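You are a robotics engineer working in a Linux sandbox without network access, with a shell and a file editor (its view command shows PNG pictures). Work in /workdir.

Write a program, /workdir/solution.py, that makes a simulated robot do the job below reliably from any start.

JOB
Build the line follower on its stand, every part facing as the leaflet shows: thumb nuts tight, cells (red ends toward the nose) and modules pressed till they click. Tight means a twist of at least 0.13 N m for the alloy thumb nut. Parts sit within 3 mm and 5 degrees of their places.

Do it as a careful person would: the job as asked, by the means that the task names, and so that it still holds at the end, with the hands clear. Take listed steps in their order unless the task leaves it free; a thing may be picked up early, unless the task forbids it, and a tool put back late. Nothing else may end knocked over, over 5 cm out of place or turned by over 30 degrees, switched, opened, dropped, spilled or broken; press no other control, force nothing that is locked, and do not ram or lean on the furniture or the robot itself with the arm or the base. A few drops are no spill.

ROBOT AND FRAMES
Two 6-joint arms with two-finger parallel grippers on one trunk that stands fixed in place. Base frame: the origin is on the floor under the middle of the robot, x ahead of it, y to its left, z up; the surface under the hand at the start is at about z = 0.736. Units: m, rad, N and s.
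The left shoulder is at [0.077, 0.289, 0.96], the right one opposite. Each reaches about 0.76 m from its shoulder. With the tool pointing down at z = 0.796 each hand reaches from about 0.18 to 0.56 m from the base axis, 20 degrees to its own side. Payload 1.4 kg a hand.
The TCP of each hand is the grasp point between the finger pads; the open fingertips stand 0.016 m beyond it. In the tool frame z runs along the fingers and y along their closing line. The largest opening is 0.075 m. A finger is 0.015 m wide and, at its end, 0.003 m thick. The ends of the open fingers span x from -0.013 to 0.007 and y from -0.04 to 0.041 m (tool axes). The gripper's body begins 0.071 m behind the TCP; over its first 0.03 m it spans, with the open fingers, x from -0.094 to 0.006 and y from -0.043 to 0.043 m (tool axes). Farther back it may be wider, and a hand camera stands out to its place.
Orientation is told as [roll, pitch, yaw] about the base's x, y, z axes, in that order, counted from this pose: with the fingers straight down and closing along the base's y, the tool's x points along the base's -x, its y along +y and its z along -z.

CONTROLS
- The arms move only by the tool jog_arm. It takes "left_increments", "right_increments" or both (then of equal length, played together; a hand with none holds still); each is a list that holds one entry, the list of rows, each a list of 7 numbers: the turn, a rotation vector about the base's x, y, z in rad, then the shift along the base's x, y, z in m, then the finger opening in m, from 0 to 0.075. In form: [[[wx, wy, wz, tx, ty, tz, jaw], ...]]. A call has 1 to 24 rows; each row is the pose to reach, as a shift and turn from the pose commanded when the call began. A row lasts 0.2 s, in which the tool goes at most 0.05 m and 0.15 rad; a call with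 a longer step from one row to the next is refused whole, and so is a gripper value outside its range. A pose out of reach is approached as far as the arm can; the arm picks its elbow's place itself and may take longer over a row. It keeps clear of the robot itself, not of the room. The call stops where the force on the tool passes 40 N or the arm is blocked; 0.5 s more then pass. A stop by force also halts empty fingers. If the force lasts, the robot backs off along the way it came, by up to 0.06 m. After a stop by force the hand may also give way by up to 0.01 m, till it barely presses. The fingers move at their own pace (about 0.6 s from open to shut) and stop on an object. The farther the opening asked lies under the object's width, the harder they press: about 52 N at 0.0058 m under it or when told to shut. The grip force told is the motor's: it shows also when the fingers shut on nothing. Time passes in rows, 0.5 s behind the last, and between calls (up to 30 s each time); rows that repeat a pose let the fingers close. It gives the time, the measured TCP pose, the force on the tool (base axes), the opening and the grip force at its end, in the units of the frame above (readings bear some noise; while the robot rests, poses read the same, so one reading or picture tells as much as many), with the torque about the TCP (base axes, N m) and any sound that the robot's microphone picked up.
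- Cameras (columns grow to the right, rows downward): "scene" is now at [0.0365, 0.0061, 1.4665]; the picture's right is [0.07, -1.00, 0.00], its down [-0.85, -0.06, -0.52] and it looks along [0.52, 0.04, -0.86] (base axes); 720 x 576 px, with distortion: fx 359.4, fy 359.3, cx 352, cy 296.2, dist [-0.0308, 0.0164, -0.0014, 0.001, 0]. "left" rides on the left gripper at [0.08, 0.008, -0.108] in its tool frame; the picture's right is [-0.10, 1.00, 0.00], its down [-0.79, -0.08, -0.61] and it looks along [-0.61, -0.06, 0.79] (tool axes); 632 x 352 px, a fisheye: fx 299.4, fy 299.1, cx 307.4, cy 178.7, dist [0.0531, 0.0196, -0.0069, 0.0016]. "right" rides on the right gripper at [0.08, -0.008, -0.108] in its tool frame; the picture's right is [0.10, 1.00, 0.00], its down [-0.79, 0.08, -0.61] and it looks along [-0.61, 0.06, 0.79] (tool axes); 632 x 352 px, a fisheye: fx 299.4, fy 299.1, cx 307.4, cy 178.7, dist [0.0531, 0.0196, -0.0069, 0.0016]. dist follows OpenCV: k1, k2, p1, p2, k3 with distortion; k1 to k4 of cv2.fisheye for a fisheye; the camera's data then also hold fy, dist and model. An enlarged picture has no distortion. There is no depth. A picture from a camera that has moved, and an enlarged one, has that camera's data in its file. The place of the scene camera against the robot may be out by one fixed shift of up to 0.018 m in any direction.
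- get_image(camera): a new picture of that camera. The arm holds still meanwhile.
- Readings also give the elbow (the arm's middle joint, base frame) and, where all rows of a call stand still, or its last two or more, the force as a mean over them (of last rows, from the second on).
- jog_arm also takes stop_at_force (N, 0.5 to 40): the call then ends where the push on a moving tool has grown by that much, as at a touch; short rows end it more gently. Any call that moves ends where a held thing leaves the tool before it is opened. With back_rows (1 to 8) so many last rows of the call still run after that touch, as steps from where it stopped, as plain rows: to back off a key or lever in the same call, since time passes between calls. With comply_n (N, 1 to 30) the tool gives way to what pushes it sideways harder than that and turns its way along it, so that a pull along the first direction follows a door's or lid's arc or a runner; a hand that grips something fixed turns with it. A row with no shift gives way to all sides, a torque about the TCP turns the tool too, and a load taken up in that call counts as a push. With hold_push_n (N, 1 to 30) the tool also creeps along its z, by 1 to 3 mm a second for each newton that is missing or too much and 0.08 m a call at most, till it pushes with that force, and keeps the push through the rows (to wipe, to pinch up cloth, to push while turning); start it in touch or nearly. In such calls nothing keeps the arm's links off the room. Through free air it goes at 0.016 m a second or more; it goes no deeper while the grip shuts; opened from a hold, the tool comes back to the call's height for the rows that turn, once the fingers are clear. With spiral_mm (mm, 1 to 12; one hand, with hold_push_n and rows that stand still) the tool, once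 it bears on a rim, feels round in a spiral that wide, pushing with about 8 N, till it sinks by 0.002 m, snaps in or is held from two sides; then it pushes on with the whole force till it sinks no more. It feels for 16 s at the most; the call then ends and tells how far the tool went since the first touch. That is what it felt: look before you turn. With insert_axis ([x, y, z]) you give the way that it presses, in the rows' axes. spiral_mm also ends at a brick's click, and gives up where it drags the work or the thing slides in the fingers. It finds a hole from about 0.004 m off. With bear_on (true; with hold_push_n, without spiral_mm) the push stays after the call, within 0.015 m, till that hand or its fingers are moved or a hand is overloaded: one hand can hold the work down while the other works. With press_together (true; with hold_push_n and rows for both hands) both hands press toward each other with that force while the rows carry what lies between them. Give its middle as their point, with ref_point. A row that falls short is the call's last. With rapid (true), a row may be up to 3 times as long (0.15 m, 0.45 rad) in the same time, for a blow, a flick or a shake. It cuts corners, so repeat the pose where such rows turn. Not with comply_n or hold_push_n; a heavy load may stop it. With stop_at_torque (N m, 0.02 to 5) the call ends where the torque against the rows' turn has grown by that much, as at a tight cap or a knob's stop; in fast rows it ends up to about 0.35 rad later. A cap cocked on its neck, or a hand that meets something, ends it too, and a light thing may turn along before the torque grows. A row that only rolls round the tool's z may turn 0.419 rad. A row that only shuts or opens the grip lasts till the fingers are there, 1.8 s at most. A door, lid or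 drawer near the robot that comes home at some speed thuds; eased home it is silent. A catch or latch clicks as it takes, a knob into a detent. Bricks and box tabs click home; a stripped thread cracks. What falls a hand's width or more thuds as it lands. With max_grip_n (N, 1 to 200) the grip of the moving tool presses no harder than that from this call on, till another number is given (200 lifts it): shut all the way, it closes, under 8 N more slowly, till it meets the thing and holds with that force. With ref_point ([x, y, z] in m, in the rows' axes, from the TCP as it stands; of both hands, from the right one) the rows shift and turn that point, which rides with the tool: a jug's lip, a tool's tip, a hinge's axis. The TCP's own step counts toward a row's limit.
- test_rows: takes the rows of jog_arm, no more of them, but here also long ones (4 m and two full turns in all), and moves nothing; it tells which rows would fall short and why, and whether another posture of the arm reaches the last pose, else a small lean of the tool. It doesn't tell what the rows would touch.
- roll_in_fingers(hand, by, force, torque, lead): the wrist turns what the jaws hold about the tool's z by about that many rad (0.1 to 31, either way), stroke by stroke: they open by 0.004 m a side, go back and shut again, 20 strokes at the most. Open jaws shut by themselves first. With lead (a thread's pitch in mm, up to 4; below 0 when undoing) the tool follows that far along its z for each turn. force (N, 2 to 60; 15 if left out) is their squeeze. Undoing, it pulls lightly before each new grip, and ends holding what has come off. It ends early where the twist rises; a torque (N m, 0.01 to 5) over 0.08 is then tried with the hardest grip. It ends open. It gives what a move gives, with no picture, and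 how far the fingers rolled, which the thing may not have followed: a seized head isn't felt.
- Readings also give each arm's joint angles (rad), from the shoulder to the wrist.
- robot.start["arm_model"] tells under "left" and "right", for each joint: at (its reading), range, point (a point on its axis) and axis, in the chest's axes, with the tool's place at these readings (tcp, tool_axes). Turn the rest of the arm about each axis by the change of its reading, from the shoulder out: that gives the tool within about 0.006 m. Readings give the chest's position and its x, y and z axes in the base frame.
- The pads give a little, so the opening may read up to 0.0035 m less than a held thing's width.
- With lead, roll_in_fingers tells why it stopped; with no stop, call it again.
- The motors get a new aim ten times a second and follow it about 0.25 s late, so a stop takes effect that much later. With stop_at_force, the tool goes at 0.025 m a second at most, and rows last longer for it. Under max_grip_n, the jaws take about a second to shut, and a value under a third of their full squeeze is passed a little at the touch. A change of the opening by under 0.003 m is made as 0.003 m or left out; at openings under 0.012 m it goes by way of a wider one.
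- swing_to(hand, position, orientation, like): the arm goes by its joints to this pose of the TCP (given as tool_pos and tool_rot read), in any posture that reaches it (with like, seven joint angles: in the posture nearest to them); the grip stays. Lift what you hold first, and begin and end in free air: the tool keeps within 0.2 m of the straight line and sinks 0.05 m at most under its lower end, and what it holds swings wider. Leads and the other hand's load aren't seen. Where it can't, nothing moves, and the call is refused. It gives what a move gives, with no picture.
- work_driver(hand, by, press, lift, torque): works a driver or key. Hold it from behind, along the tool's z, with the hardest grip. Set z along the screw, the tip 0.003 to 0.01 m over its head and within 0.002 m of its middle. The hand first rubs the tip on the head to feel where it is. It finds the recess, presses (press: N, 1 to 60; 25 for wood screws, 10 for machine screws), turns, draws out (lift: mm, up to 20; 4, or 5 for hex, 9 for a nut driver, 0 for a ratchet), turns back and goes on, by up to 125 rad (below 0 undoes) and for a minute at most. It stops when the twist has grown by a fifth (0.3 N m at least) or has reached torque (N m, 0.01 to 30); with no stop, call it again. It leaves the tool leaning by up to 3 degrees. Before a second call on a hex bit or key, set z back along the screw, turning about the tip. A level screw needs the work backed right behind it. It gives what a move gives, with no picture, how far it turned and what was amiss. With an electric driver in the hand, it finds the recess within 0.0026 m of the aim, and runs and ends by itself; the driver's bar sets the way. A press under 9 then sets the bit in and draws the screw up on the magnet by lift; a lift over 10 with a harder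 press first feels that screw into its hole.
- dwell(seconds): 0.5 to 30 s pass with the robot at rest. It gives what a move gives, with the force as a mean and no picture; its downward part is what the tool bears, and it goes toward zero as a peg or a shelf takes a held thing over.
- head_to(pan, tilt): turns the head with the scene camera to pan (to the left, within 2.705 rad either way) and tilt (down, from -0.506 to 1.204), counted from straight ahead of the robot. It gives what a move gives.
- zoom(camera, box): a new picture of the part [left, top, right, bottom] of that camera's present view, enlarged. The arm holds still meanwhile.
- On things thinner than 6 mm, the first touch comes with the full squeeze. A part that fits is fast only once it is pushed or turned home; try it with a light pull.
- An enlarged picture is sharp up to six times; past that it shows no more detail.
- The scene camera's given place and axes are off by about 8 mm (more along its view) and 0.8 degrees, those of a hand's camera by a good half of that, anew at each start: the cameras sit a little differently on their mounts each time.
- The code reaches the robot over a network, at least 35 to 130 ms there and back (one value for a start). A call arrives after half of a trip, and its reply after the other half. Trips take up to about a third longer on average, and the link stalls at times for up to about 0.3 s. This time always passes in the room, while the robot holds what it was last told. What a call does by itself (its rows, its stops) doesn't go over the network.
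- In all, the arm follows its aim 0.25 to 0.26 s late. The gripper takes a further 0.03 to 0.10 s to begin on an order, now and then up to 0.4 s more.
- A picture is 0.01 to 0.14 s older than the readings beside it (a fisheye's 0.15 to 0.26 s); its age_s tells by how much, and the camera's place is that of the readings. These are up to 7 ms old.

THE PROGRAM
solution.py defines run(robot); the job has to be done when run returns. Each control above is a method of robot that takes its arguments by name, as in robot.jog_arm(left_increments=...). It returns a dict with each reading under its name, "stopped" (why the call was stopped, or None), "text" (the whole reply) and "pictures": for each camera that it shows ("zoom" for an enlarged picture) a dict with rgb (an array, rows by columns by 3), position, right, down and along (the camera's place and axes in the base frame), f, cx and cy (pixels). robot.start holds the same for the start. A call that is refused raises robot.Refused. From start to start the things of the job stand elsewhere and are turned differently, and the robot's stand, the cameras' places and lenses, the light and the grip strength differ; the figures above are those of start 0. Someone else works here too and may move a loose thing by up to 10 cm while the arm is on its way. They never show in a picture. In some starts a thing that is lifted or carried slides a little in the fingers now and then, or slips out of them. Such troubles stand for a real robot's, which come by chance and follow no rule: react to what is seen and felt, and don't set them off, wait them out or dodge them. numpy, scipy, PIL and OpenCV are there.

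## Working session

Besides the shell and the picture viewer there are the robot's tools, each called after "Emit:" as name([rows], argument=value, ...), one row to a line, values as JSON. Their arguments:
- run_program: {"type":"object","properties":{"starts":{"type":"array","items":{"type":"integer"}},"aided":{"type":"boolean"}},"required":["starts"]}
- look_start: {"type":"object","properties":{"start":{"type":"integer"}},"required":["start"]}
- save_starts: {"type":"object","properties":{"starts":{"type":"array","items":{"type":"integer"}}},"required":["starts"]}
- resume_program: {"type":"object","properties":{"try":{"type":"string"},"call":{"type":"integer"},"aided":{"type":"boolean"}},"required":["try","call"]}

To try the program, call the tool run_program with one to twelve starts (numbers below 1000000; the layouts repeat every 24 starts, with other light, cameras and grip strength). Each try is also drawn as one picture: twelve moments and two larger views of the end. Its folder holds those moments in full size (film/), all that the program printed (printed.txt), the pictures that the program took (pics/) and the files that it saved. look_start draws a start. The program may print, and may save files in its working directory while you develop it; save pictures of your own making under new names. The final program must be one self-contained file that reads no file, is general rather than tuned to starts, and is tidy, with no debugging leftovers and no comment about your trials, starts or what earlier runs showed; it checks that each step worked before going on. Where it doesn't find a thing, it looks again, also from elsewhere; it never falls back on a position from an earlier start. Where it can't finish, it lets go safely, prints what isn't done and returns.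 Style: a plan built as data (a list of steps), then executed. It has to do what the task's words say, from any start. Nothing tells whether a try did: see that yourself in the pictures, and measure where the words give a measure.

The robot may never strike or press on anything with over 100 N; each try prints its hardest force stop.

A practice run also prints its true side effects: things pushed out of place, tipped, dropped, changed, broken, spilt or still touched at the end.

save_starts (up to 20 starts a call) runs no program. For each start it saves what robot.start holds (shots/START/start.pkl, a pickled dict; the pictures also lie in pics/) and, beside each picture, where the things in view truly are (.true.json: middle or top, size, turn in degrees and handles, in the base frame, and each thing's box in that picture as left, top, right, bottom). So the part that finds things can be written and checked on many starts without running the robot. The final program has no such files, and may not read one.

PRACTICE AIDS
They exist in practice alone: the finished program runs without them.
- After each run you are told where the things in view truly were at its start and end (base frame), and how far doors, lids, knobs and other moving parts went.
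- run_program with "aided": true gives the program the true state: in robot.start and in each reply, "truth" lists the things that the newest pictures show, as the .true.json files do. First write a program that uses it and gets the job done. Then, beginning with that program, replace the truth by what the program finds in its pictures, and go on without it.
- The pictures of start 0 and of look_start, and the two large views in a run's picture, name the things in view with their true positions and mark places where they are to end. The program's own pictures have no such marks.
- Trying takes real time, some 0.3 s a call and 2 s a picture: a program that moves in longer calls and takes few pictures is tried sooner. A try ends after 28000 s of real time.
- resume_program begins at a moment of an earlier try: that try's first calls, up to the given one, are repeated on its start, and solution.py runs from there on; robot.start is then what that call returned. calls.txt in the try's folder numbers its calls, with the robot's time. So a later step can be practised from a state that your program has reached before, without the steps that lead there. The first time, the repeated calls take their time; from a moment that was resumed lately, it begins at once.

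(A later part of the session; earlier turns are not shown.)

```bash
cd /workdir/dev; cat src/n_plan.py src/m_nut.py
```

```text
# ----------------------------------------------------------------------------
# The plan, in the order of the leaflet, and its execution
# ----------------------------------------------------------------------------


@dataclass(frozen=True)
class Step:
    """A part, its seat (mm and degrees) on the chassis or on an earlier step's part, the gates on its way and how it is made fast."""
    name: str
    kind: str
    base: "Step | None"
    seat: tuple
    gates: tuple
    fastening: str = "none"


NEAR_BED, FAR_BED = ((Gate(26, (2, 1.5), (2, 2, 2), (0, 3 * side)), Gate(7.5, (0.8, 0.5), (1, 3, 1), (0, -0.2 * side)))
                     for side in SIDES)
BAR_POSTS = (Gate(17.2, (0.6, 0.6), (1.5, 1.5, 1.5)), Gate(6, (0.6, 1), (1.5, 1.5, 1.5)))
STUD = (Gate(6.5, (0.55, 0.55), (2, 2, 3)),)
CELL_HOLDER = (Gate(15, (0.6, 1.5), (4, 1.5, 1.5), (-0.7, 0)), Gate(9.4, (0.4, 0.9), (4, 1, 1), (0.2, 0), 0.8))
TWO_STUDS = (Gate(14, (0.7, 0.7), (1.5, 0.8, 0.45)),)
SOCKET = (Gate(3.5, (0.45, 0.7), (1.2, 1.2, 1.2), (0, 0.6)),)

DECK = Step("upper deck", "deck", None, (12, 0, 54, 0), TWO_STUDS)
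PLAN = [
    Step("near drive unit", "drive unit", None, (114, -8.4, 36.5, 0), NEAR_BED),
    Step("far drive unit", "drive unit", None, (114, 8.4, 36.5, 180), FAR_BED),
    Step("clamp bar", "clamp bar", None, (114, 0, 48.8, 0), BAR_POSTS),
    Step("nut on the clamp bar", "thumb nut", None, (114, 0, 54.8, 0), STUD, "screw"),
    Step("far cell", "cell", None, (12.25, 17.5, 35, 0), CELL_HOLDER, "click"),
    Step("near cell", "cell", None, (12.25, -17.5, 35, 0), CELL_HOLDER, "click"),
    DECK,
    Step("front nut on the deck", "thumb nut", None, (-48, 0, 57, 0), STUD, "screw"),
    Step("rear nut on the deck", "thumb nut", None, (72, 0, 57, 0), STUD, "screw"),
    Step("buzzer", "buzzer", DECK, (-31, 0, 5.5, 0), SOCKET, "click"),
    Step("driver", "driver", DECK, (-2, 0, 5.5, 0), SOCKET, "click"),
    Step("controller", "controller", DECK, (29, 0, 5.5, 0), SOCKET, "click"),
    Step("range sensor", "range sensor", None, (-78.1, 0, 26.5, 0), SOCKET, "click"),
    Step("far line sensor", "line sensor", None, (-114.1, 29, 26.5, 0), SOCKET, "click"),
    Step("near line sensor", "line sensor", None, (-114.1, -29, 26.5, 0), SOCKET, "click"),
]
TRIES = 8


def fitted_in(shop, step):
    return next((part for part in shop.parts if part.fitted == step.name), None)


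def seat_of(shop, step):
    seat = frame(rot_z(step.seat[3] * DEG), np.array(step.seat[:3]) * MM)
    if step.base is None:
        return seat
    base = fitted_in(shop, step.base)
    return (base.pose if base else seat_of(shop, step.base)) @ seat


def bring_forward(shop):
    """Parts that the growing robot would put out of reach are first laid in front of it."""
    for part in [part for part in shop.parts if not part.on_rest and part.middle[1] > 0]:
        last = max(k for k, step in enumerate(PLAN) if step.kind == part.kind)
        now, later = (Journey(shop, part, seat_of(shop, PLAN[last])) for _ in range(2))
        later.terrain = Terrain([(SOLIDS[step.kind], seat_of(shop, step)) for step in PLAN[:last]], now.terrain)
        if abs(part.middle[0]) < 0.22 and not later.any_start().cost < now.any_start().cost + 1:
            hand = pick_up(shop, now)
            pose, _, opening = now.next_stop(hand, aside=True)
            put_down(shop, hand, pose, opening)


def fetch(shop, step, seat):
    """Take up a part for a seat, with stops for a new grip if need be; gives the hand, the part's pose in the seat and the opening there."""
    journeys = [Journey(shop, part, seat) for part in shop.parts if part.kind == step.kind and not part.fitted]
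    if not journeys:
        raise Trouble(f"no {step.kind} is to be found")
    journey = min(journeys, key=lambda journey: (not journey.part.on_chassis, journey.best_start().cost))
    for _ in range(6):
        hand = pick_up(shop, journey)
        pose, arrived, opening = journey.next_stop(hand)
        if arrived:
            return hand, pose, opening
        put_down(shop, hand, pose, opening)
    raise Trouble(f"the {step.kind} cannot be turned the right way up")


def sits(shop, hand, part, pose):
    """Whether a part is seen in its seat, from where the hand is or else from two other places."""
    cameras = []
    for turn in range(3):
        if turn:
            hand, q = shop.viewpoint(part.middle, 0.19, shop.hands, 0.5, cameras)
            shop.travel(hand, q)
        cameras.append(hand.camera[:3, 3])
        if locate(shop, hand, part, [pose, part.pose, *overturned(part.kind, pose)]):
            miss = twist_of(part.pose @ inverse(nearest_likeness(part.kind, pose, part.pose)), part.middle)
            if norm(miss[3:]) < 2.8 * MM and norm(miss[:3]) < 4.8 * DEG:
                return True
    return False


def carry_out(shop, step):
    """Bring a part to its seat, make it fast and see that it sits."""
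    seat, part = seat_of(shop, step), fitted_in(shop, step)
    if part is None:
        hand, pose, opening = fetch(shop, step, seat)
        checkpoint('held', shop)  #D
        hand.held.thread = THREAD * (step.fastening == "screw")
        pose = shift(z=hand.held.thread) @ pose
        insert(shop, hand, pose, step.gates)
        if step.fastening == "click":
            press_home(shop, hand, pose, step.gates[-1])
        part = let_go(shop, hand, opening)
        part.on_chassis = True
        withdraw(hand)
        if not sits(shop, hand, part, pose):
            if step.fastening != "click":
                raise Trouble(f"the {step.kind} does not sit right")
            print(f"The {step.name} has clicked, but is not seen to sit right.")
            part.pose = pose
        part.fitted = step.name
    if step.fastening == "screw" and not sits(shop, Spanner(shop, part, seat).tighten(), part, nearest_likeness(part.kind, seat, part.pose)):
        raise Trouble("the thumb nut is not all the way down")


def recover(shop):
    """After a trouble, get both hands empty and clear."""
    for hand in shop.hands:
        if hand.held and hand.empty:
            lose(shop, hand.give_up())
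        elif hand.held:
            pose, _, opening = Journey(shop, hand.held, hand.load).next_stop(hand, aside=True)
            put_down(shop, hand, pose, opening)
        elif hand.gap > hand.jaw + 0.002:
            hand.grip(min(hand.gap + 0.008, OPEN))
        way = shop.way_up(hand, hand.q, shop.terrain())[1:]
        if way and hand is shop.working:
            hand.follow(way)


def attempt(shop, action):
    """Try an action again and again, with things put in order after each trouble; gives the last trouble if all fail.

    A hand that was held up has learnt a false friction, which is forgotten, and it shuns that pose from then on.
    """
    trouble, frictions = None, {hand: hand.friction.values for hand in shop.hands}
    for _ in range(TRIES):
        try:
            if trouble:
                recover(shop)
                search(shop)
            return action(shop)
        except (Trouble, shop.robot.Refused, ValueError) as error:
            say('TROUBLE', error if isinstance(error, Trouble) else traceback.format_exc()[-700:], show=True)  #D
            trouble, hand = error, shop.working
            if hand:
                hand.friction.values, hand.mishaps = frictions[hand], (*hand.mishaps, hand.pose)
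    return trouble


def learn_mounts(shop):
    for hand in shop.hands:
        hand.learn_mount()


def find_parts(shop):
    search(shop, [(hand, np.array([-x * hand.side, y, 0])) for hand in shop.hands[::-1]
                  for x, y in ((0.12, -0.08), (0.38, -0.12), (0.25, 0.07))])


def stand_clear(shop):
    recover(shop)
    for hand in sorted(shop.hands, key=lambda hand: hand is not shop.working):
        shop.travel(hand, shop.folded(hand))


def run(robot):
    shop, steps = Workshop(robot), list(PLAN)
    trouble = attempt(shop, learn_mounts) or attempt(shop, find_parts)
    checkpoint('ready', shop)  #D
    if not trouble:
        attempt(shop, bring_forward)
    while steps and not trouble:
        say('=== STEP', len(PLAN) - len(steps), steps[0].name)  #D
        trouble = attempt(shop, partial(carry_out, step=steps[0]))
        checkpoint(f'after{len(PLAN) - len(steps)}', shop)  #D
        steps = steps if trouble else steps[1:]
    if steps:
        print(f"Stopped because {trouble}. Not done: {', '.join(step.name for step in steps)}.")
    if attempt(shop, stand_clear):
        print("Not done: the hands could not be drawn back.")
# ----------------------------------------------------------------------------
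# Screwing a thumb nut down
# ----------------------------------------------------------------------------

PITCH = 0.8 * MM
THREAD = 6 * PITCH
TIGHT = 0.15
WRIST_DRAG = 0.07
PUSH = 1.5
LIGHT_SQUEEZE = 0.0032


class Spanner:
    """A hand's postures round a nut, ordered so that going through them turns it clockwise.

    A slight lean is best, as the wrist can then make the strokes while the arm stays nearly still.
    """

    STEP = 2 * np.pi / len(SYMMETRIES["thumb nut"])
    CENTRED = np.diag(1 / np.r_[np.radians([2, 2, 8]), 2.2 * MM, 2.2 * MM, 2.2 * MM])

    def __init__(self, shop, nut, seat):
        self.shop, self.nut, self.seat = shop, nut, seat
        grips, terrain, choices = grips_of(nut.kind, 5), shop.terrain(nut), []
        for hand in shop.hands:
            costs, openings = holds(hand, tools_at(nut.kind, seat, grips), grips, terrain, rise=THREAD)
            for k in np.flatnonzero(np.isfinite(costs).sum(0) > 3):
                q = hand.calibration.rough_joints(seat @ SYMMETRIES[nut.kind] @ grips.poses[k])
                for possible, run in itertools.groupby(np.argsort(q[:, 5]), lambda turn: np.isfinite(costs[turn, k])):
                    run = list(run)
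                    if possible and len(run) > 3:
                        cost = ((60 + 100 * np.ptp(q[run, :3], axis=0).sum()) / (len(run) - 1) + 2 * grips.costs[k]
                                + costs[run, k].mean() + (hand is not shop.working))
                        choices.append((cost, hand, SYMMETRIES[nut.kind][run[0]] @ grips.poses[k], grips.widths[k],
                                        openings[run, k].min(), q[run]))
        if not choices:
            raise Trouble("there is no room to turn the thumb nut")
        _, self.hand, self.grip, self.width, opening, q = min(choices, key=lambda choice: choice[0])
        self.open, self.shut = min(opening, self.width + 0.012), self.width - LIGHT_SQUEEZE
        self.last, self.middle = len(q) - 1, np.argmin(np.abs(q[:, 5]))
        self.at, self.pace = self.middle, min(1.45, 0.17 / np.abs(np.diff(q[:, :5], axis=0)).max())
        self.q = q  #D
        say('spanner', self.hand.hand, len(q), self.middle, 'pace', self.pace, 'along', self.grip[:3, 2], 'tip', apply(self.grip, np.array([0, 0, .016])) / MM, self.open / MM)  #D

    def tool(self, place):
        return shift(z=self.nut.thread) @ self.seat @ frame(rot_z(-place * self.STEP)) @ self.grip

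    def sweep(self, end, pace, push=0.0):
        """Aims that lead from the present place of the stroke to another, with a gentle start and finish."""
        hand, rows = self.hand, np.arange(1, int(abs(end - self.at) / pace + 1.2 * pace) + 2)
        speeds = np.minimum(pace, 0.5 * np.minimum(rows, rows[::-1]))
        places = self.at + (end - self.at) * np.cumsum(speeds) / speeds.sum()
        start, *path = (hand.joints(self.tool(place)) for place in (self.at, *places))
        wrench = np.r_[0, 0, 0, -push * UP]
        return [aim + hand.loaded(q, self.nut.middle, wrench) for aim, q in zip(hand.aims_along(start, path)[0], [*path, path[-1]])]

    def note_place(self):
        turn = self.hand.pose[:3, :3] @ self.tool(self.last / 2)[:3, :3].T
        self.at = self.last / 2 - rot_vector(turn)[2] / self.STEP

    def go_back(self, start):
        """Ease off, open, go back and see that the fingers stand round the nut."""
        hand, back = self.hand, self.sweep(start, self.pace)
        rest = hand.aim_for(hand.q, np.zeros(6))
        if hand.send([rest, rest, *back], [hand.jaw] + [self.open] * (len(back) + 1), rapid=True)["stopped"]:
            raise Trouble("the hand is held up at the thumb nut")
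        self.off = fmt(difference(hand.pose, self.tool(start)))[3:]  #D
        hand.settle(self.tool(start), self.nut.middle, self.CENTRED, 3)
        self.note_place()

    def turn(self, end, pace, **options):
        """Shut the fingers and turn the nut; tells whether the turn was stopped."""
        hand, start = self.hand, self.at
        shutting = [hand.aim_for(hand.q, np.zeros(6))] if hand.jaw != self.shut else []
        aims = shutting + self.sweep(end, pace, PUSH)
        stopped = hand.send(aims, [self.shut] * len(aims), **options)["stopped"]
        self.note_place()
        say('  stroke', self.off, start, self.at, self.nut.thread / MM, 'gap', hand.gap / MM, hand.reply[hand.hand + '_grasp_force'], 'twist', hand.twist, fmt(difference(hand.pose, self.tool(self.at)))[[0, 1, 3, 4, 5]])  #D
        if hand.gap < max(self.shut + 0.0008, self.width - 0.005):
            raise Trouble("the fingers have lost the thumb nut")
        self.nut.thread = max(0.0, self.nut.thread - (self.at - start) * self.STEP / (2 * np.pi) * PITCH)
        return stopped

    def resists(self):
        """With a new grip, where the wrist reads truest, try short turns: a tight nut holds the hand back."""
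        self.go_back(max(0, min(self.middle, self.last - 1)))
        twists = []
        for step in (0.3, 0.3, 0.3):
            self.turn(self.at + step, 0.5)
            twists.append(self.hand.twist - WRIST_DRAG)
        self.hand.grip(self.shut)
        return max(twists) > TIGHT

    def tighten(self):
        """Run the nut down briskly with a light grip, then with a hard one and a feel for its stop,
        until it has twice withstood the twist of a tight one."""
        hand, nut = self.hand, self.nut
        hand.jaw = self.open
        self.shop.travel(hand, hand.joints(shift(z=0.018) @ self.tool(self.at)))
        if not locate(self.shop, hand, nut, [shift(z=nut.thread) @ self.seat]):
            lose(self.shop, nut)
            raise Trouble("the thumb nut is not on its stud")
        hand.approach(self.tool(self.at))
        while nut.thread > 0.2 * PITCH:
            self.go_back(0)
            self.turn(min(self.last, (nut.thread / PITCH - 0.08) * 2 * np.pi / self.STEP), self.pace, rapid=True)
        self.shut = self.width - SQUEEZE
        for _ in range(int(7 * 2 * np.pi / self.STEP / self.last)):
            self.go_back(0)
            stopped = self.turn(self.last, 0.5, stop_at_torque=0.16)
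            if (stopped or hand.twist > TIGHT + WRIST_DRAG) and self.resists() and self.resists():
                hand.grip(self.open)
                withdraw(hand)
                return hand
        raise Trouble("the thumb nut does not get tight")
```

```bash
cd /workdir/dev; cat src/j_grips.py src/k_handle.py
```

```text
# ----------------------------------------------------------------------------
# Ways to grip the parts, and journeys from where they lie to where they belong
# ----------------------------------------------------------------------------


@dataclass(frozen=True)
class Pinch:
    """Two opposite faces of a part (mm): where they lie along an axis, and, in the other two axes,
    the rectangle that the pads can bear on and the places for the fingertips, each with a cost.
    For a pinch across two edges, these axes are slanted by so many degrees about x and y."""
    axis: int
    faces: tuple
    patch: tuple
    anchors: tuple
    slant: tuple = (0, 0)


def board_pinches(width, length):
    def anchors(half):
        return (0, 9.3, 0), (-0.4 * half, 9.3, 0.4), (0.4 * half, 9.3, 0.4)
    return [Pinch(0, (-width / 2, width / 2), (-length / 2, length / 2, 8.5, 10.1), anchors(min(length, 28) / 2)),
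            Pinch(1, (-length / 2, length / 2), (-width / 2, width / 2, 8.5, 10.1), anchors(width / 2))]


PINCHES = {
    "line sensor": board_pinches(16, 24),
    "buzzer": [*board_pinches(16, 16), *[Pinch(axis, (-1.9 * side, 15.1 * side), (-4, 4, 11.5, 11.5), ((0, 11.5, 8),), np.multiply(slant, side))
                                         for axis, slant in enumerate([(0, -34), (34, 0)]) for side in SIDES]],
    "driver": [*board_pinches(20, 28), Pinch(1, (5.6, 12.6), (-8, 8, 10.1, 18), ((0, 17, 8),))],
    "controller": [board_pinches(18, 45)[0], Pinch(1, (-23.5, 22.5), (-4, 4, 8.5, 11), ((0, 9.7, 1),)),
                   *[Pinch(1, (-19, 19), (x - 1.25, x + 1.25, 0, 8.5), ((x, 2.5, 1), (x, 4, 1))) for x in (-7.6, 7.6)]],
    "range sensor": [Pinch(1, (-22.5, 22.5), (3.1, 4.7, 10.1, 30.9), ((3.9, 16, 0), (3.9, 20.5, 0), (3.9, 25, 0.3))),
                     Pinch(0, (-8.2, 4.7), (7, 19, 15, 26), ((11, 20.5, 1.5),)),
                     Pinch(0, (-8.2, 4.7), (-19, -7, 15, 26), ((-11, 20.5, 1.5),)),
                     Pinch(2, (0, 30.9), (3.5, 5.5, -12, 12), ((4.4, 0, 2),))],
    "thumb nut": [Pinch(0, (-8.9, 8.9), (0, 0, 3, 12), ((0, 7.5, 0), (0, 5, 0.1), (0, 10, 0.1)))],
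    "cell": [Pinch(1, (-9, 9), (-30, 30, 0, 0), ((0, 0, 0), (-16, 0, 8), (16, 0, 8)))],
    "drive unit": [Pinch(0, (-12.3, 12.3), (-50, -2, 0, 0), ((-36, 0, 0),)),
                   Pinch(0, (-30, 30), (-64.5, -58.5, 0, 0), ((-61.5, 0, 0),)),
                   Pinch(1, (-65.5, -57.5), (-10, 10, 15, 28), ((0, 22, 0),))],
    "clamp bar": [Pinch(0, (-9, 9), (-42, 42, 0, 6), ((0, 3, 0), *[(y, 3, abs(y) / 60) for y in (-28, -20, 20, 28)]))],
    "deck": [Pinch(1, (-29, 29), (-74, 74, 0, 3), ((0, 1.5, 0), (-20, 1.5, 0.6), (20, 1.5, 0.6)))],
}
ROOMS = ((8 * MM, 0.0), (5 * MM, 0.3), (2.5 * MM, 1.2))
TIPPINGS = ((0, 0.0), (12 * DEG, 1.5), (21 * DEG, 9.0), (35 * DEG, 50.0))
SKEWS = np.arange(-40, 41, 8) * DEG
STOP_COST = 4.0


@dataclass
class Grips:
    """Poses of the tool in a part's frame, each with the widest opening that the part itself leaves room for."""
    poses: np.ndarray
    widths: np.ndarray
    costs: np.ndarray
    widest: np.ndarray


def pierces(solid, points):
    """Whether any of some points (..., n, 3) is inside a solid."""
    return np.any([np.any(np.all(points @ solid.planes[a:b, :3].T < solid.planes[a:b, 3], axis=-1), axis=-1)
                   for a, b in zip(solid.plane_at, solid.plane_at[1:])], axis=0)


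def socket_grips():
    """The fingertips stand on the deck and close on its two rear sockets; so the hand may lean, and reaches farther."""
    poses = [frame(rot_x(lean * DEG) @ rot_z(np.pi / 2) @ TOOL_DOWN) for lean in range(0, 46, 5)]
    soles = [min(apply(pose, FINGERTIPS), key=lambda point: point[2]) * [0, 1, 1] for pose in poses]
    return [(shift(*(np.array([13.5, 0, 2.5]) * MM - sole)) @ pose, 48.7 * MM, 3.5, 59 * MM)
            for pose, sole in zip(poses, soles)]


@cache
def grips_of(kind, spacing=10):
    poses, widths, costs = [], [], []
    for pinch in PINCHES[kind]:
        axes = rot(np.radians([*pinch.slant, 0])).T
        closing, flat = axes[pinch.axis], np.delete(axes, pinch.axis, 0)
        middle, width = closing * np.mean(pinch.faces) * MM, np.ptp(pinch.faces) * MM
        u0, u1, v0, v1 = pinch.patch
        patch = np.mgrid[u0:u1 + 0.1:0.5, v0:v1 + 0.1:0.5].reshape(2, -1).T * MM @ flat + middle
        for angle, side, (u, v, cost) in itertools.product(np.arange(0, 360, spacing) * DEG, SIDES, pinch.anchors):
            along = -np.array([np.sin(angle), np.cos(angle)]) @ flat
            R = np.c_[np.cross(side * closing, along), side * closing, along]
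            least = np.inf
            for past in (0, 2, 4.5, 8):
                pose = frame(R, np.array([u, v]) * MM @ flat + middle - R @ [-MM, 0, (15.5 - past) * MM])
                x, _, z = apply(inverse(pose), patch).T / MM
                on_pad = (z < 14.3) & (z > -8) & (x < 5.5) & (x > -5.3 + 0.82 * (z - 14.7))
                length = np.sqrt(12 * (x[on_pad].var() + z[on_pad].var())) if on_pad.any() else 0
                deep = 15.5 - z[on_pad].min() if on_pad.any() else 0
                total = cost + 7 / max(length, 0.1) + 3 / max(deep, 0.1)
                if length > 4 and deep > 3 and total < least - 0.05:
                    least = total
                    poses, widths, costs = poses + [pose], widths + [width], costs + [total]
    poses, widths, costs = np.array(poses), np.array(widths), np.array(costs)
    strays = [FINGERTIPS + np.array([x, 0, z]) * 2 * MM for x, z in ((0, 0), (-1, 0), (-0.7, 0.7), (0, 1), (0.7, 0.7), (1, 0))]
    fingers = opened(np.vstack([*strays, FINGER_ROOTS]), widths + 0.002)
    free = ~(pierces(SOLIDS[kind], apply(poses, fingers)) | pierces(SOLIDS[kind], apply(poses, HAND_BODY + 0.004 * UP)))
    found = list(zip(poses[free], widths[free], costs[free], itertools.repeat(OPEN)))
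    found += socket_grips() if kind == "deck" else []
    return Grips(*map(np.array, zip(*found)))


def tools_at(kind, pose, grips, tipping=0.0):
    """The tool's pose for each likeness of a part's pose (rows) and each grip (columns).

    A tool that would lean far can lean less by tipping the part onto an edge, from where it settles by itself.
    """
    tools = (pose @ SYMMETRIES[kind])[:, None] @ grips.poses
    if not tipping:
        return tools
    tipped = tools @ frame(rot_y(-np.sign(tools[..., 2, 0]) * tipping))
    outline = apply(inverse(grips.poses), SOLIDS[kind].corners)
    tipped[..., :2, 3] += np.einsum("lgab,gb->lga", (tools - tipped)[..., :2, :3], outline.mean(1))
    tipped[..., 2, 3] += np.subtract(*(np.einsum("lgb,gnb->lgn", T[..., 2, :3], outline).min(2) for T in (tools, tipped)))
    return np.where(tools[..., 2:3, 2:3] > -np.cos(38 * DEG), tipped, np.eye(4))


def holds(hand, tools, grips, terrain, leeway=0.0, care=1, rise=0.03):
    """What it costs to hold a part with each of these tool poses (infinite where it cannot be done),
    and how far the fingers may open there. Care puts more weight on an easy posture and a free view."""
    costs, openings = np.full(tools.shape[:2], np.inf), np.zeros(tools.shape[:2])
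    at = np.array(np.nonzero((tools[..., 2, 2] < -0.45) & (np.abs(tools[..., 2, 1]) < 0.62)))
    at = at[:, terrain.clearance(apply(tools[tuple(at)], HAND_BODY[-32:]), 7) > 0.004 - 3 * leeway]
    q = hand.calibration.rough_joints(tools[tuple(at)] + np.multiply.outer([0, rise], shift(z=1) - np.eye(4))[:, None])
    effort = strain(q, 50 * leeway).max(0)
    at, q, effort = at[:, effort < 1], q[0, effort < 1], effort[effort < 1]
    if not len(q):
        return costs, openings
    tool, width = tools[tuple(at)], grips.widths[at[1]]
    body = np.minimum(terrain.clearance(apply(tool, HAND_BODY), 7) - 0.004, plinth_clearance(hand, q)) + 3 * leeway
    body = np.minimum(body, terrain.clearance(arm_spine(hand.calibration, q), ARM_RADIUS + 5) - ARM_RADIUS * MM + 10 * leeway)
    cost = (care * (3 * effort ** 2 + (np.arccos(np.minimum(-tool[:, 2, 2], 1)) / 0.8) ** 2) + 3 * tool[:, 2, 1] ** 2
            + np.where(body > 0, np.clip(1 - body / 0.01, 0, 1), np.inf) + 2 * care * (terrain.clearance(apply(tool, SIGHT_LINE)) < 0))
    for mishap in hand.mishaps:
        cost += 2.5 * np.exp(-np.sum((difference(tool, mishap) / np.repeat([0.25, 0.04], 3)) ** 2, axis=1))
    tips = terrain.clearance(apply(tool, opened(FINGERTIPS, width + 0.001)))
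    for room, price in ROOMS[::-1]:
        opening = np.minimum(width + 2 * room, grips.widest[at[1]])
        tips = np.minimum(tips, terrain.clearance(apply(tool, opened(FINGERTIPS, opening)), 0 if leeway else 1))
        roots = terrain.clearance(apply(tool, opened(FINGER_ROOTS, opening)), 2 if leeway else 3)
        total = cost + price + np.where(np.minimum(tips, roots - MM) > 0.4 * MM - leeway, np.clip(1 - tips / 0.002, 0, 2), np.inf)
        better = total < costs[tuple(at)]
        costs[tuple(at[:, better])], openings[tuple(at[:, better])] = total[better], opening[better]
    return costs, openings


def free_places(kind, terrain):
    """A few places before the chassis where a part can be put down, with level ground and room round them."""
    radius = int(np.max(np.linalg.norm(SOLIDS[kind].corners - SOLIDS[kind].middle, axis=1)) / MM) + 8
    cells = np.mgrid[-0.3:0.31:0.01, -0.31:-0.04:0.01, 0:0.005:0.01].reshape(3, -1).T
    level = np.where(over_board(cells), 0, TABLE)
    to_edge = np.abs(cells[:, 1] - BOARD_LOW[1]) / MM
    cost = np.where((to_edge > radius) & (terrain.height(cells, radius) < level + MM), 0.0, np.inf)
    for reach, price in ((25, 1.0), (50, 0.5)):
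        cost += price * np.clip((terrain.height(cells, radius + reach) - level) / 0.02, 0, 1.5)
    places = []
    for x in (0.02, 0.17, -0.15):
        best = np.argmin(cost + np.linalg.norm(cells - [x, -0.19, 0], axis=1) / 0.08)
        if np.isfinite(cost[best]):
            places.append(cells[best])
            cost[np.linalg.norm(cells - cells[best], axis=1) < 0.06] = np.inf
    return places


@dataclass
class Start:
    """How a part is taken up; the shutting fingers turn it on the spot by the skew."""
    cost: float
    hand: Hand
    grip: np.ndarray
    width: float
    opening: float
    widest: float
    skew: float


class Journey:
    """The cheapest way to bring a part to its goal, with as many stops on the bench for a new grip as it takes."""

    def __init__(self, shop, part, goal):
        self.hands, self.part, self.terrain = shop.hands, part, shop.terrain(part)
        self.grips, self.stops, self.remaining = grips_of(part.kind), [goal], np.zeros(1)
        self.charted, self.widest = False, OPEN
        self.onward = {hand: self.costs(hand, goal) + self.grips.costs for hand in self.hands}

    def costs(self, hand, pose, tipping=0.0):
        tools = tools_at(self.part.kind, pose, self.grips, tipping)
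        return holds(hand, tools, self.grips, self.terrain, 0, self.care(pose))[0].min(0)

    def care(self, pose):
        """An upright hand on a bent arm is steadiest, which counts at the goal, and most where a part is to be pressed."""
        return 1 if pose is not self.stops[0] else 7 if self.part.kind in SOCKETS else 1.5 if self.part.kind == "drive unit" else 4

    def chart(self):
        """Work out what the rest of the journey costs from each way of lying at each free place."""
        kind, self.charted = self.part.kind, True
        for place in free_places(kind, self.terrain):
            for R, firm in stances(kind):
                self.stops += [lying(kind, turn, place, self.terrain) for turn in headings(kind, R, 30 * DEG) if firm]
        leaving, arriving = {}, {}
        for hand in self.hands:
            costs = np.array([[self.costs(hand, stop, tipping) + price for stop in self.stops] for tipping, price in TIPPINGS[:-1]])
            leaving[hand], arriving[hand] = costs[0], np.vstack([costs[0, :1], costs.min(0)[1:]])
        self.remaining = np.r_[0, np.full(len(self.stops) - 1, np.inf)]
        for _ in range(5):
            self.remaining[1:] = STOP_COST + np.min([(leaving[hand] + self.onward[hand]).min(1) for hand in self.hands], 0)[1:]
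            self.onward = {hand: (arriving[hand] + self.remaining[:, None]).min(0) + self.grips.costs for hand in self.hands}
        self.remaining = np.minimum(self.remaining, 10 * STOP_COST)

    def cheapest(self, grips, onward, skew=0.0):
        """The best start with some grips, given what each hand's way onward costs with each of them."""
        kind, starts = self.part.kind, []
        tools = tools_at(kind, turn_about(rot_z(skew), self.part.middle) @ self.part.pose, grips)
        for hand in self.hands:
            costs, openings = holds(hand, tools, grips, self.terrain)
            roomy = (openings - 0.002) * np.cos(skew) > grips.widths + 0.014 * abs(np.sin(skew))
            turning = 0.1 * (3 - np.sum(tools[..., :3, :3] * hand.pose[:3, :3], axis=(2, 3)))
            costs += onward[hand] + turning + np.where(roomy, abs(skew) / 0.15, np.inf)
            at = likeness, k = np.unravel_index(np.argmin(costs), costs.shape)
            starts.append(Start(costs[at], hand, SYMMETRIES[kind][likeness] @ grips.poses[k], grips.widths[k],
                                openings[at], grips.widest[k], skew))
        return min(starts, key=lambda start: start.cost)

    def best_start(self):
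        return self.cheapest(self.grips, self.onward)

    def any_start(self, spacing=10, skews=(0,)):
        """The easiest way to take the part up, wherever it may lead."""
        grips = grips_of(self.part.kind, spacing)
        return min((self.cheapest(grips, dict.fromkeys(self.hands, grips.costs), skew) for skew in skews), key=lambda start: start.cost)

    def start(self):
        if self.best_start().cost > STOP_COST + 3 and not self.charted:
            self.chart()
        start = self.best_start()
        if not np.isfinite(start.cost):
            start = self.any_start(2.5, SKEWS)
        if not np.isfinite(start.cost):
            raise Trouble(f"there is no way to grip the {self.part.kind}")
        self.widest = start.widest
        say('start', self.part.kind, start.cost, start.hand.hand, 'width', start.width / MM, start.opening / MM, 'skew', start.skew / DEG, 'along', (self.part.pose @ start.grip)[:3, 2], 'tip', apply(start.grip, np.array([0, 0, .016])) / MM, len(self.stops))  #D
        return start

    def next_stop(self, hand, aside=False):
        """Where the hand takes the part as it holds it now: the pose, whether it is the goal, and how far to open."""
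        if aside and not self.charted:
            self.chart()
        grip, best = Grips(*(np.array([value]) for value in (inverse(hand.hold), hand.width, 0, self.widest))), (np.inf,)
        for (tipping, price), k in itertools.product(TIPPINGS, np.argsort(self.remaining)):
            if self.remaining[k] + price < best[0] and (k or not (aside or tipping)):
                tools = tools_at(self.part.kind, self.stops[k], grip, tipping)
                costs, openings = holds(hand, tools, grip, self.terrain, 1.5 * MM, self.care(self.stops[k]))
                cost, at = costs.min() + price + self.remaining[k], (np.argmin(costs), 0)
                best = (cost, tools[at] @ hand.hold, k == 0, openings[at]) if cost < best[0] else best
        if len(best) == 1 and not self.charted:
            self.chart()
            return self.next_stop(hand)
        if len(best) == 1:
            raise Trouble(f"there is no place to put the {self.part.kind} down")
        say('stop', best[0], best[2], apply(best[1], self.part.solid.middle) / MM, 'tilt', np.degrees(np.arccos(np.clip(best[1][2, 2], -1, 1))), 'along', (best[1] @ inverse(hand.hold))[:3, 2], best[3] / MM)  #D
        return best[1:]
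# ----------------------------------------------------------------------------
# Picking up and putting down
# ----------------------------------------------------------------------------

SQUEEZE = 0.008
HOVER = 0.03


def backed(tool, distance):
    """A pose of the tool, drawn back in the plane of its fingers and as steeply as may be."""
    closing = tool[:3, 1]
    return shift(*(distance * unit(UP - closing * closing[2]))) @ tool


def nearest_likeness(kind, pose, reference):
    """Of the poses in which a part looks the same, the one that is turned least from another."""
    likenesses = pose @ SYMMETRIES[kind]
    return likenesses[np.argmax(np.sum(likenesses[:, :3, :3] * reference[:3, :3], axis=(1, 2)))]


def see_held(shop, hand, view):
    """Find how a part sits in the fingers; it may have slid or turned between the pads."""
    tool, solid = view.pose @ inverse(hand.mount), hand.held.solid
    others = shop.landmarks() + shop.clutter() + [(gripper(hand.gap), tool)]
    axes, pivot = np.kron(np.eye(2), tool[:3, :3]), apply(tool, np.array([0, 0, 0.012]))

    def fitted(expected, start, spread, reaches):
        prior = axes @ stiffness(np.array([1, 3 * spread, 1]) * DEG, np.array([1.5 * spread, 0.5, 0.4 * spread]) * MM) @ axes.T
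        fit = fit_edges([view], [(solid, expected)], others, pivot, 4 * prior, reaches, start @ inverse(expected), 4)
        return fit, fit.motion @ expected

    fit, pose = fitted(tool @ hand.first_hold, tool @ hand.hold, 1, (16, 8, 4, 3))
    if fit.match < min(0.6, hand.match - 0.1):
        guesses = []
        for angle in np.array([0, -10, 10, -22, 22, -36, 36]) * DEG:
            turned = turn_about(rot(tool[:3, 1] * angle), pivot) @ tool @ hand.hold
            for score, turn in search_shift(view, [(solid, turned)], others, 0.1 * view.f):
                guesses.append((score * (1 - 0.4 * abs(angle)), shift(*(apply(turn, pivot) - pivot)) @ turned))
        starts = [guess for _, guess in sorted(guesses, key=lambda guess: -guess[0])[:3]]
        ray = unit(pivot - view.pose[:3, 3])
        starts = [shift(*(depth * MM * ray)) @ start for start in starts for depth in (0, 7, -7)]
        slid = max([(fit, pose)] + [fitted(start, start, 5, (14, 7, 4, 3)) for start in starts], key=lambda item: item[0].worth)
        say('  slide search', fit.match, fit.worth, slid[0].match, slid[0].worth, fmt(axes.T @ twist_of(slid[1] @ inverse(pose), pivot)))  #D
        if slid[0].match > fit.match + 0.1:
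            fit, pose = slid
            hand.first_hold = inverse(tool) @ pose
    say('  held', fit.match, fmt(axes.T @ twist_of(pose @ inverse(tool @ hand.hold), pivot)))  #D
    hand.hold, hand.match = inverse(tool) @ pose, fit.match
    snap('held', view, shop.landmarks() + hand.bodies(tool), shop.clutter())  #D
    if 0 < fit.match < 0.3:
        raise Trouble(f"the {hand.held.kind} does not show in the fingers")


def inspect(shop, hand, width=0.0):
    """Look at a held part and at what is round it."""
    middle = apply(hand.load, hand.held.solid.middle)
    see_held(shop, hand, shop.look(hand, middle, max(width, 0.13, hand.held.span + 0.03)))


def close_on(shop, part, start):
    """From above a part, bring the fingers round it and shut them."""
    hand, grip, width = start.hand, start.grip, start.width
    tool = part.pose @ grip
    hand.approach(tool)
    say('  at grip', fmt(difference(hand.pose, tool)))  #D
    hand.settle(tool, apply(tool, np.array([0, 0, 0.014])), np.diag(1 / np.r_[[min(0.03, 0.5 * MM / width)] * 3, MM, MM, 0.8 * MM]))
    miss = inverse(hand.pose) @ tool
    say('  settled', fmt(difference(hand.pose, tool)), hand.force)  #D
    if norm(miss[:3, 3]) > 0.004:
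        raise Trouble(f"the fingers do not get round the {part.kind}")
    hand.grip(max(width - SQUEEZE, 0))
    say('  gripped', hand.gap / MM, 'of', width / MM, hand.reply[hand.hand + '_grasp_force'])  #D
    if not width - 0.0042 < hand.gap < width + 0.001 + 0.02 * abs(start.skew):
        raise Trouble(f"the fingers have missed the {part.kind}")
    in_plane = difference(inverse(hand.pose) @ tool, np.eye(4)) * [0, 1, 0, 1, 0, 1]
    hand.hold = hand.first_hold = moved(np.eye(4), in_plane) @ inverse(grip)
    hand.held, hand.width, hand.weight, hand.match = part, width, WEIGHTS.get(part.kind, 0.0), 1.0
    part.on_rest = part.on_chassis = False
    shop.parts.remove(part)


def pick_up(shop, journey):
    """Take the part of a journey from where it lies; gives the hand that holds it."""
    part = journey.part
    for _ in range(3):
        start, expected = journey.start(), part.pose
        hand, skew = start.hand, inverse(expected) @ turn_about(rot_z(start.skew), part.middle) @ expected
        grip, hand.jaw = skew @ start.grip, start.opening
        shop.travel(hand, hand.joints(backed(expected @ grip, HOVER)))
        check_on(shop, hand, part)
        part.pose = nearest_likeness(part.kind, part.pose, expected)
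        change = difference(part.pose @ grip, expected @ grip)
        say('  found off by', fmt(change))  #D
        if norm(change[3:]) < 0.005 and norm(change[:3]) < 9 * DEG:
            part.pose = part.pose @ skew
            close_on(shop, part, start)
            hand.follow(hand.line(backed(hand.pose, HOVER), 0.011))
            inspect(shop, hand)
            return hand
    raise Trouble(f"the {part.kind} is never where it was seen")


def let_go(shop, hand, opening):
    """Open the fingers, so that the part belongs to the bench again."""
    part = hand.give_up()
    shop.parts.append(part)
    hand.grip(opening)
    return part


def withdraw(hand):
    hand.follow(hand.line(backed(hand.pose, 0.024), 0.009))


def put_down(shop, hand, pose, opening):
    kind, terrain = hand.held.kind, shop.terrain()
    shop.travel(hand, hand.joints(shift(z=0.02) @ pose @ inverse(hand.hold)))
    inspect(shop, hand, 0.3)
    tool = pose @ inverse(hand.hold)
    fingers = apply(tool, opened(FINGERTIPS, [hand.width, opening]).reshape(-1, 3))
    tool = shift(z=max(0.0, -terrain.clearance(fingers))) @ tool
    hand.approach(tool)
    say('  put down', fmt(difference(hand.load, pose)), hand.force)  #D
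    part = let_go(shop, hand, opening)
    part.pose = lying(kind, settled(kind, pose[:3, :3]), part.middle, terrain)
    withdraw(hand)
```

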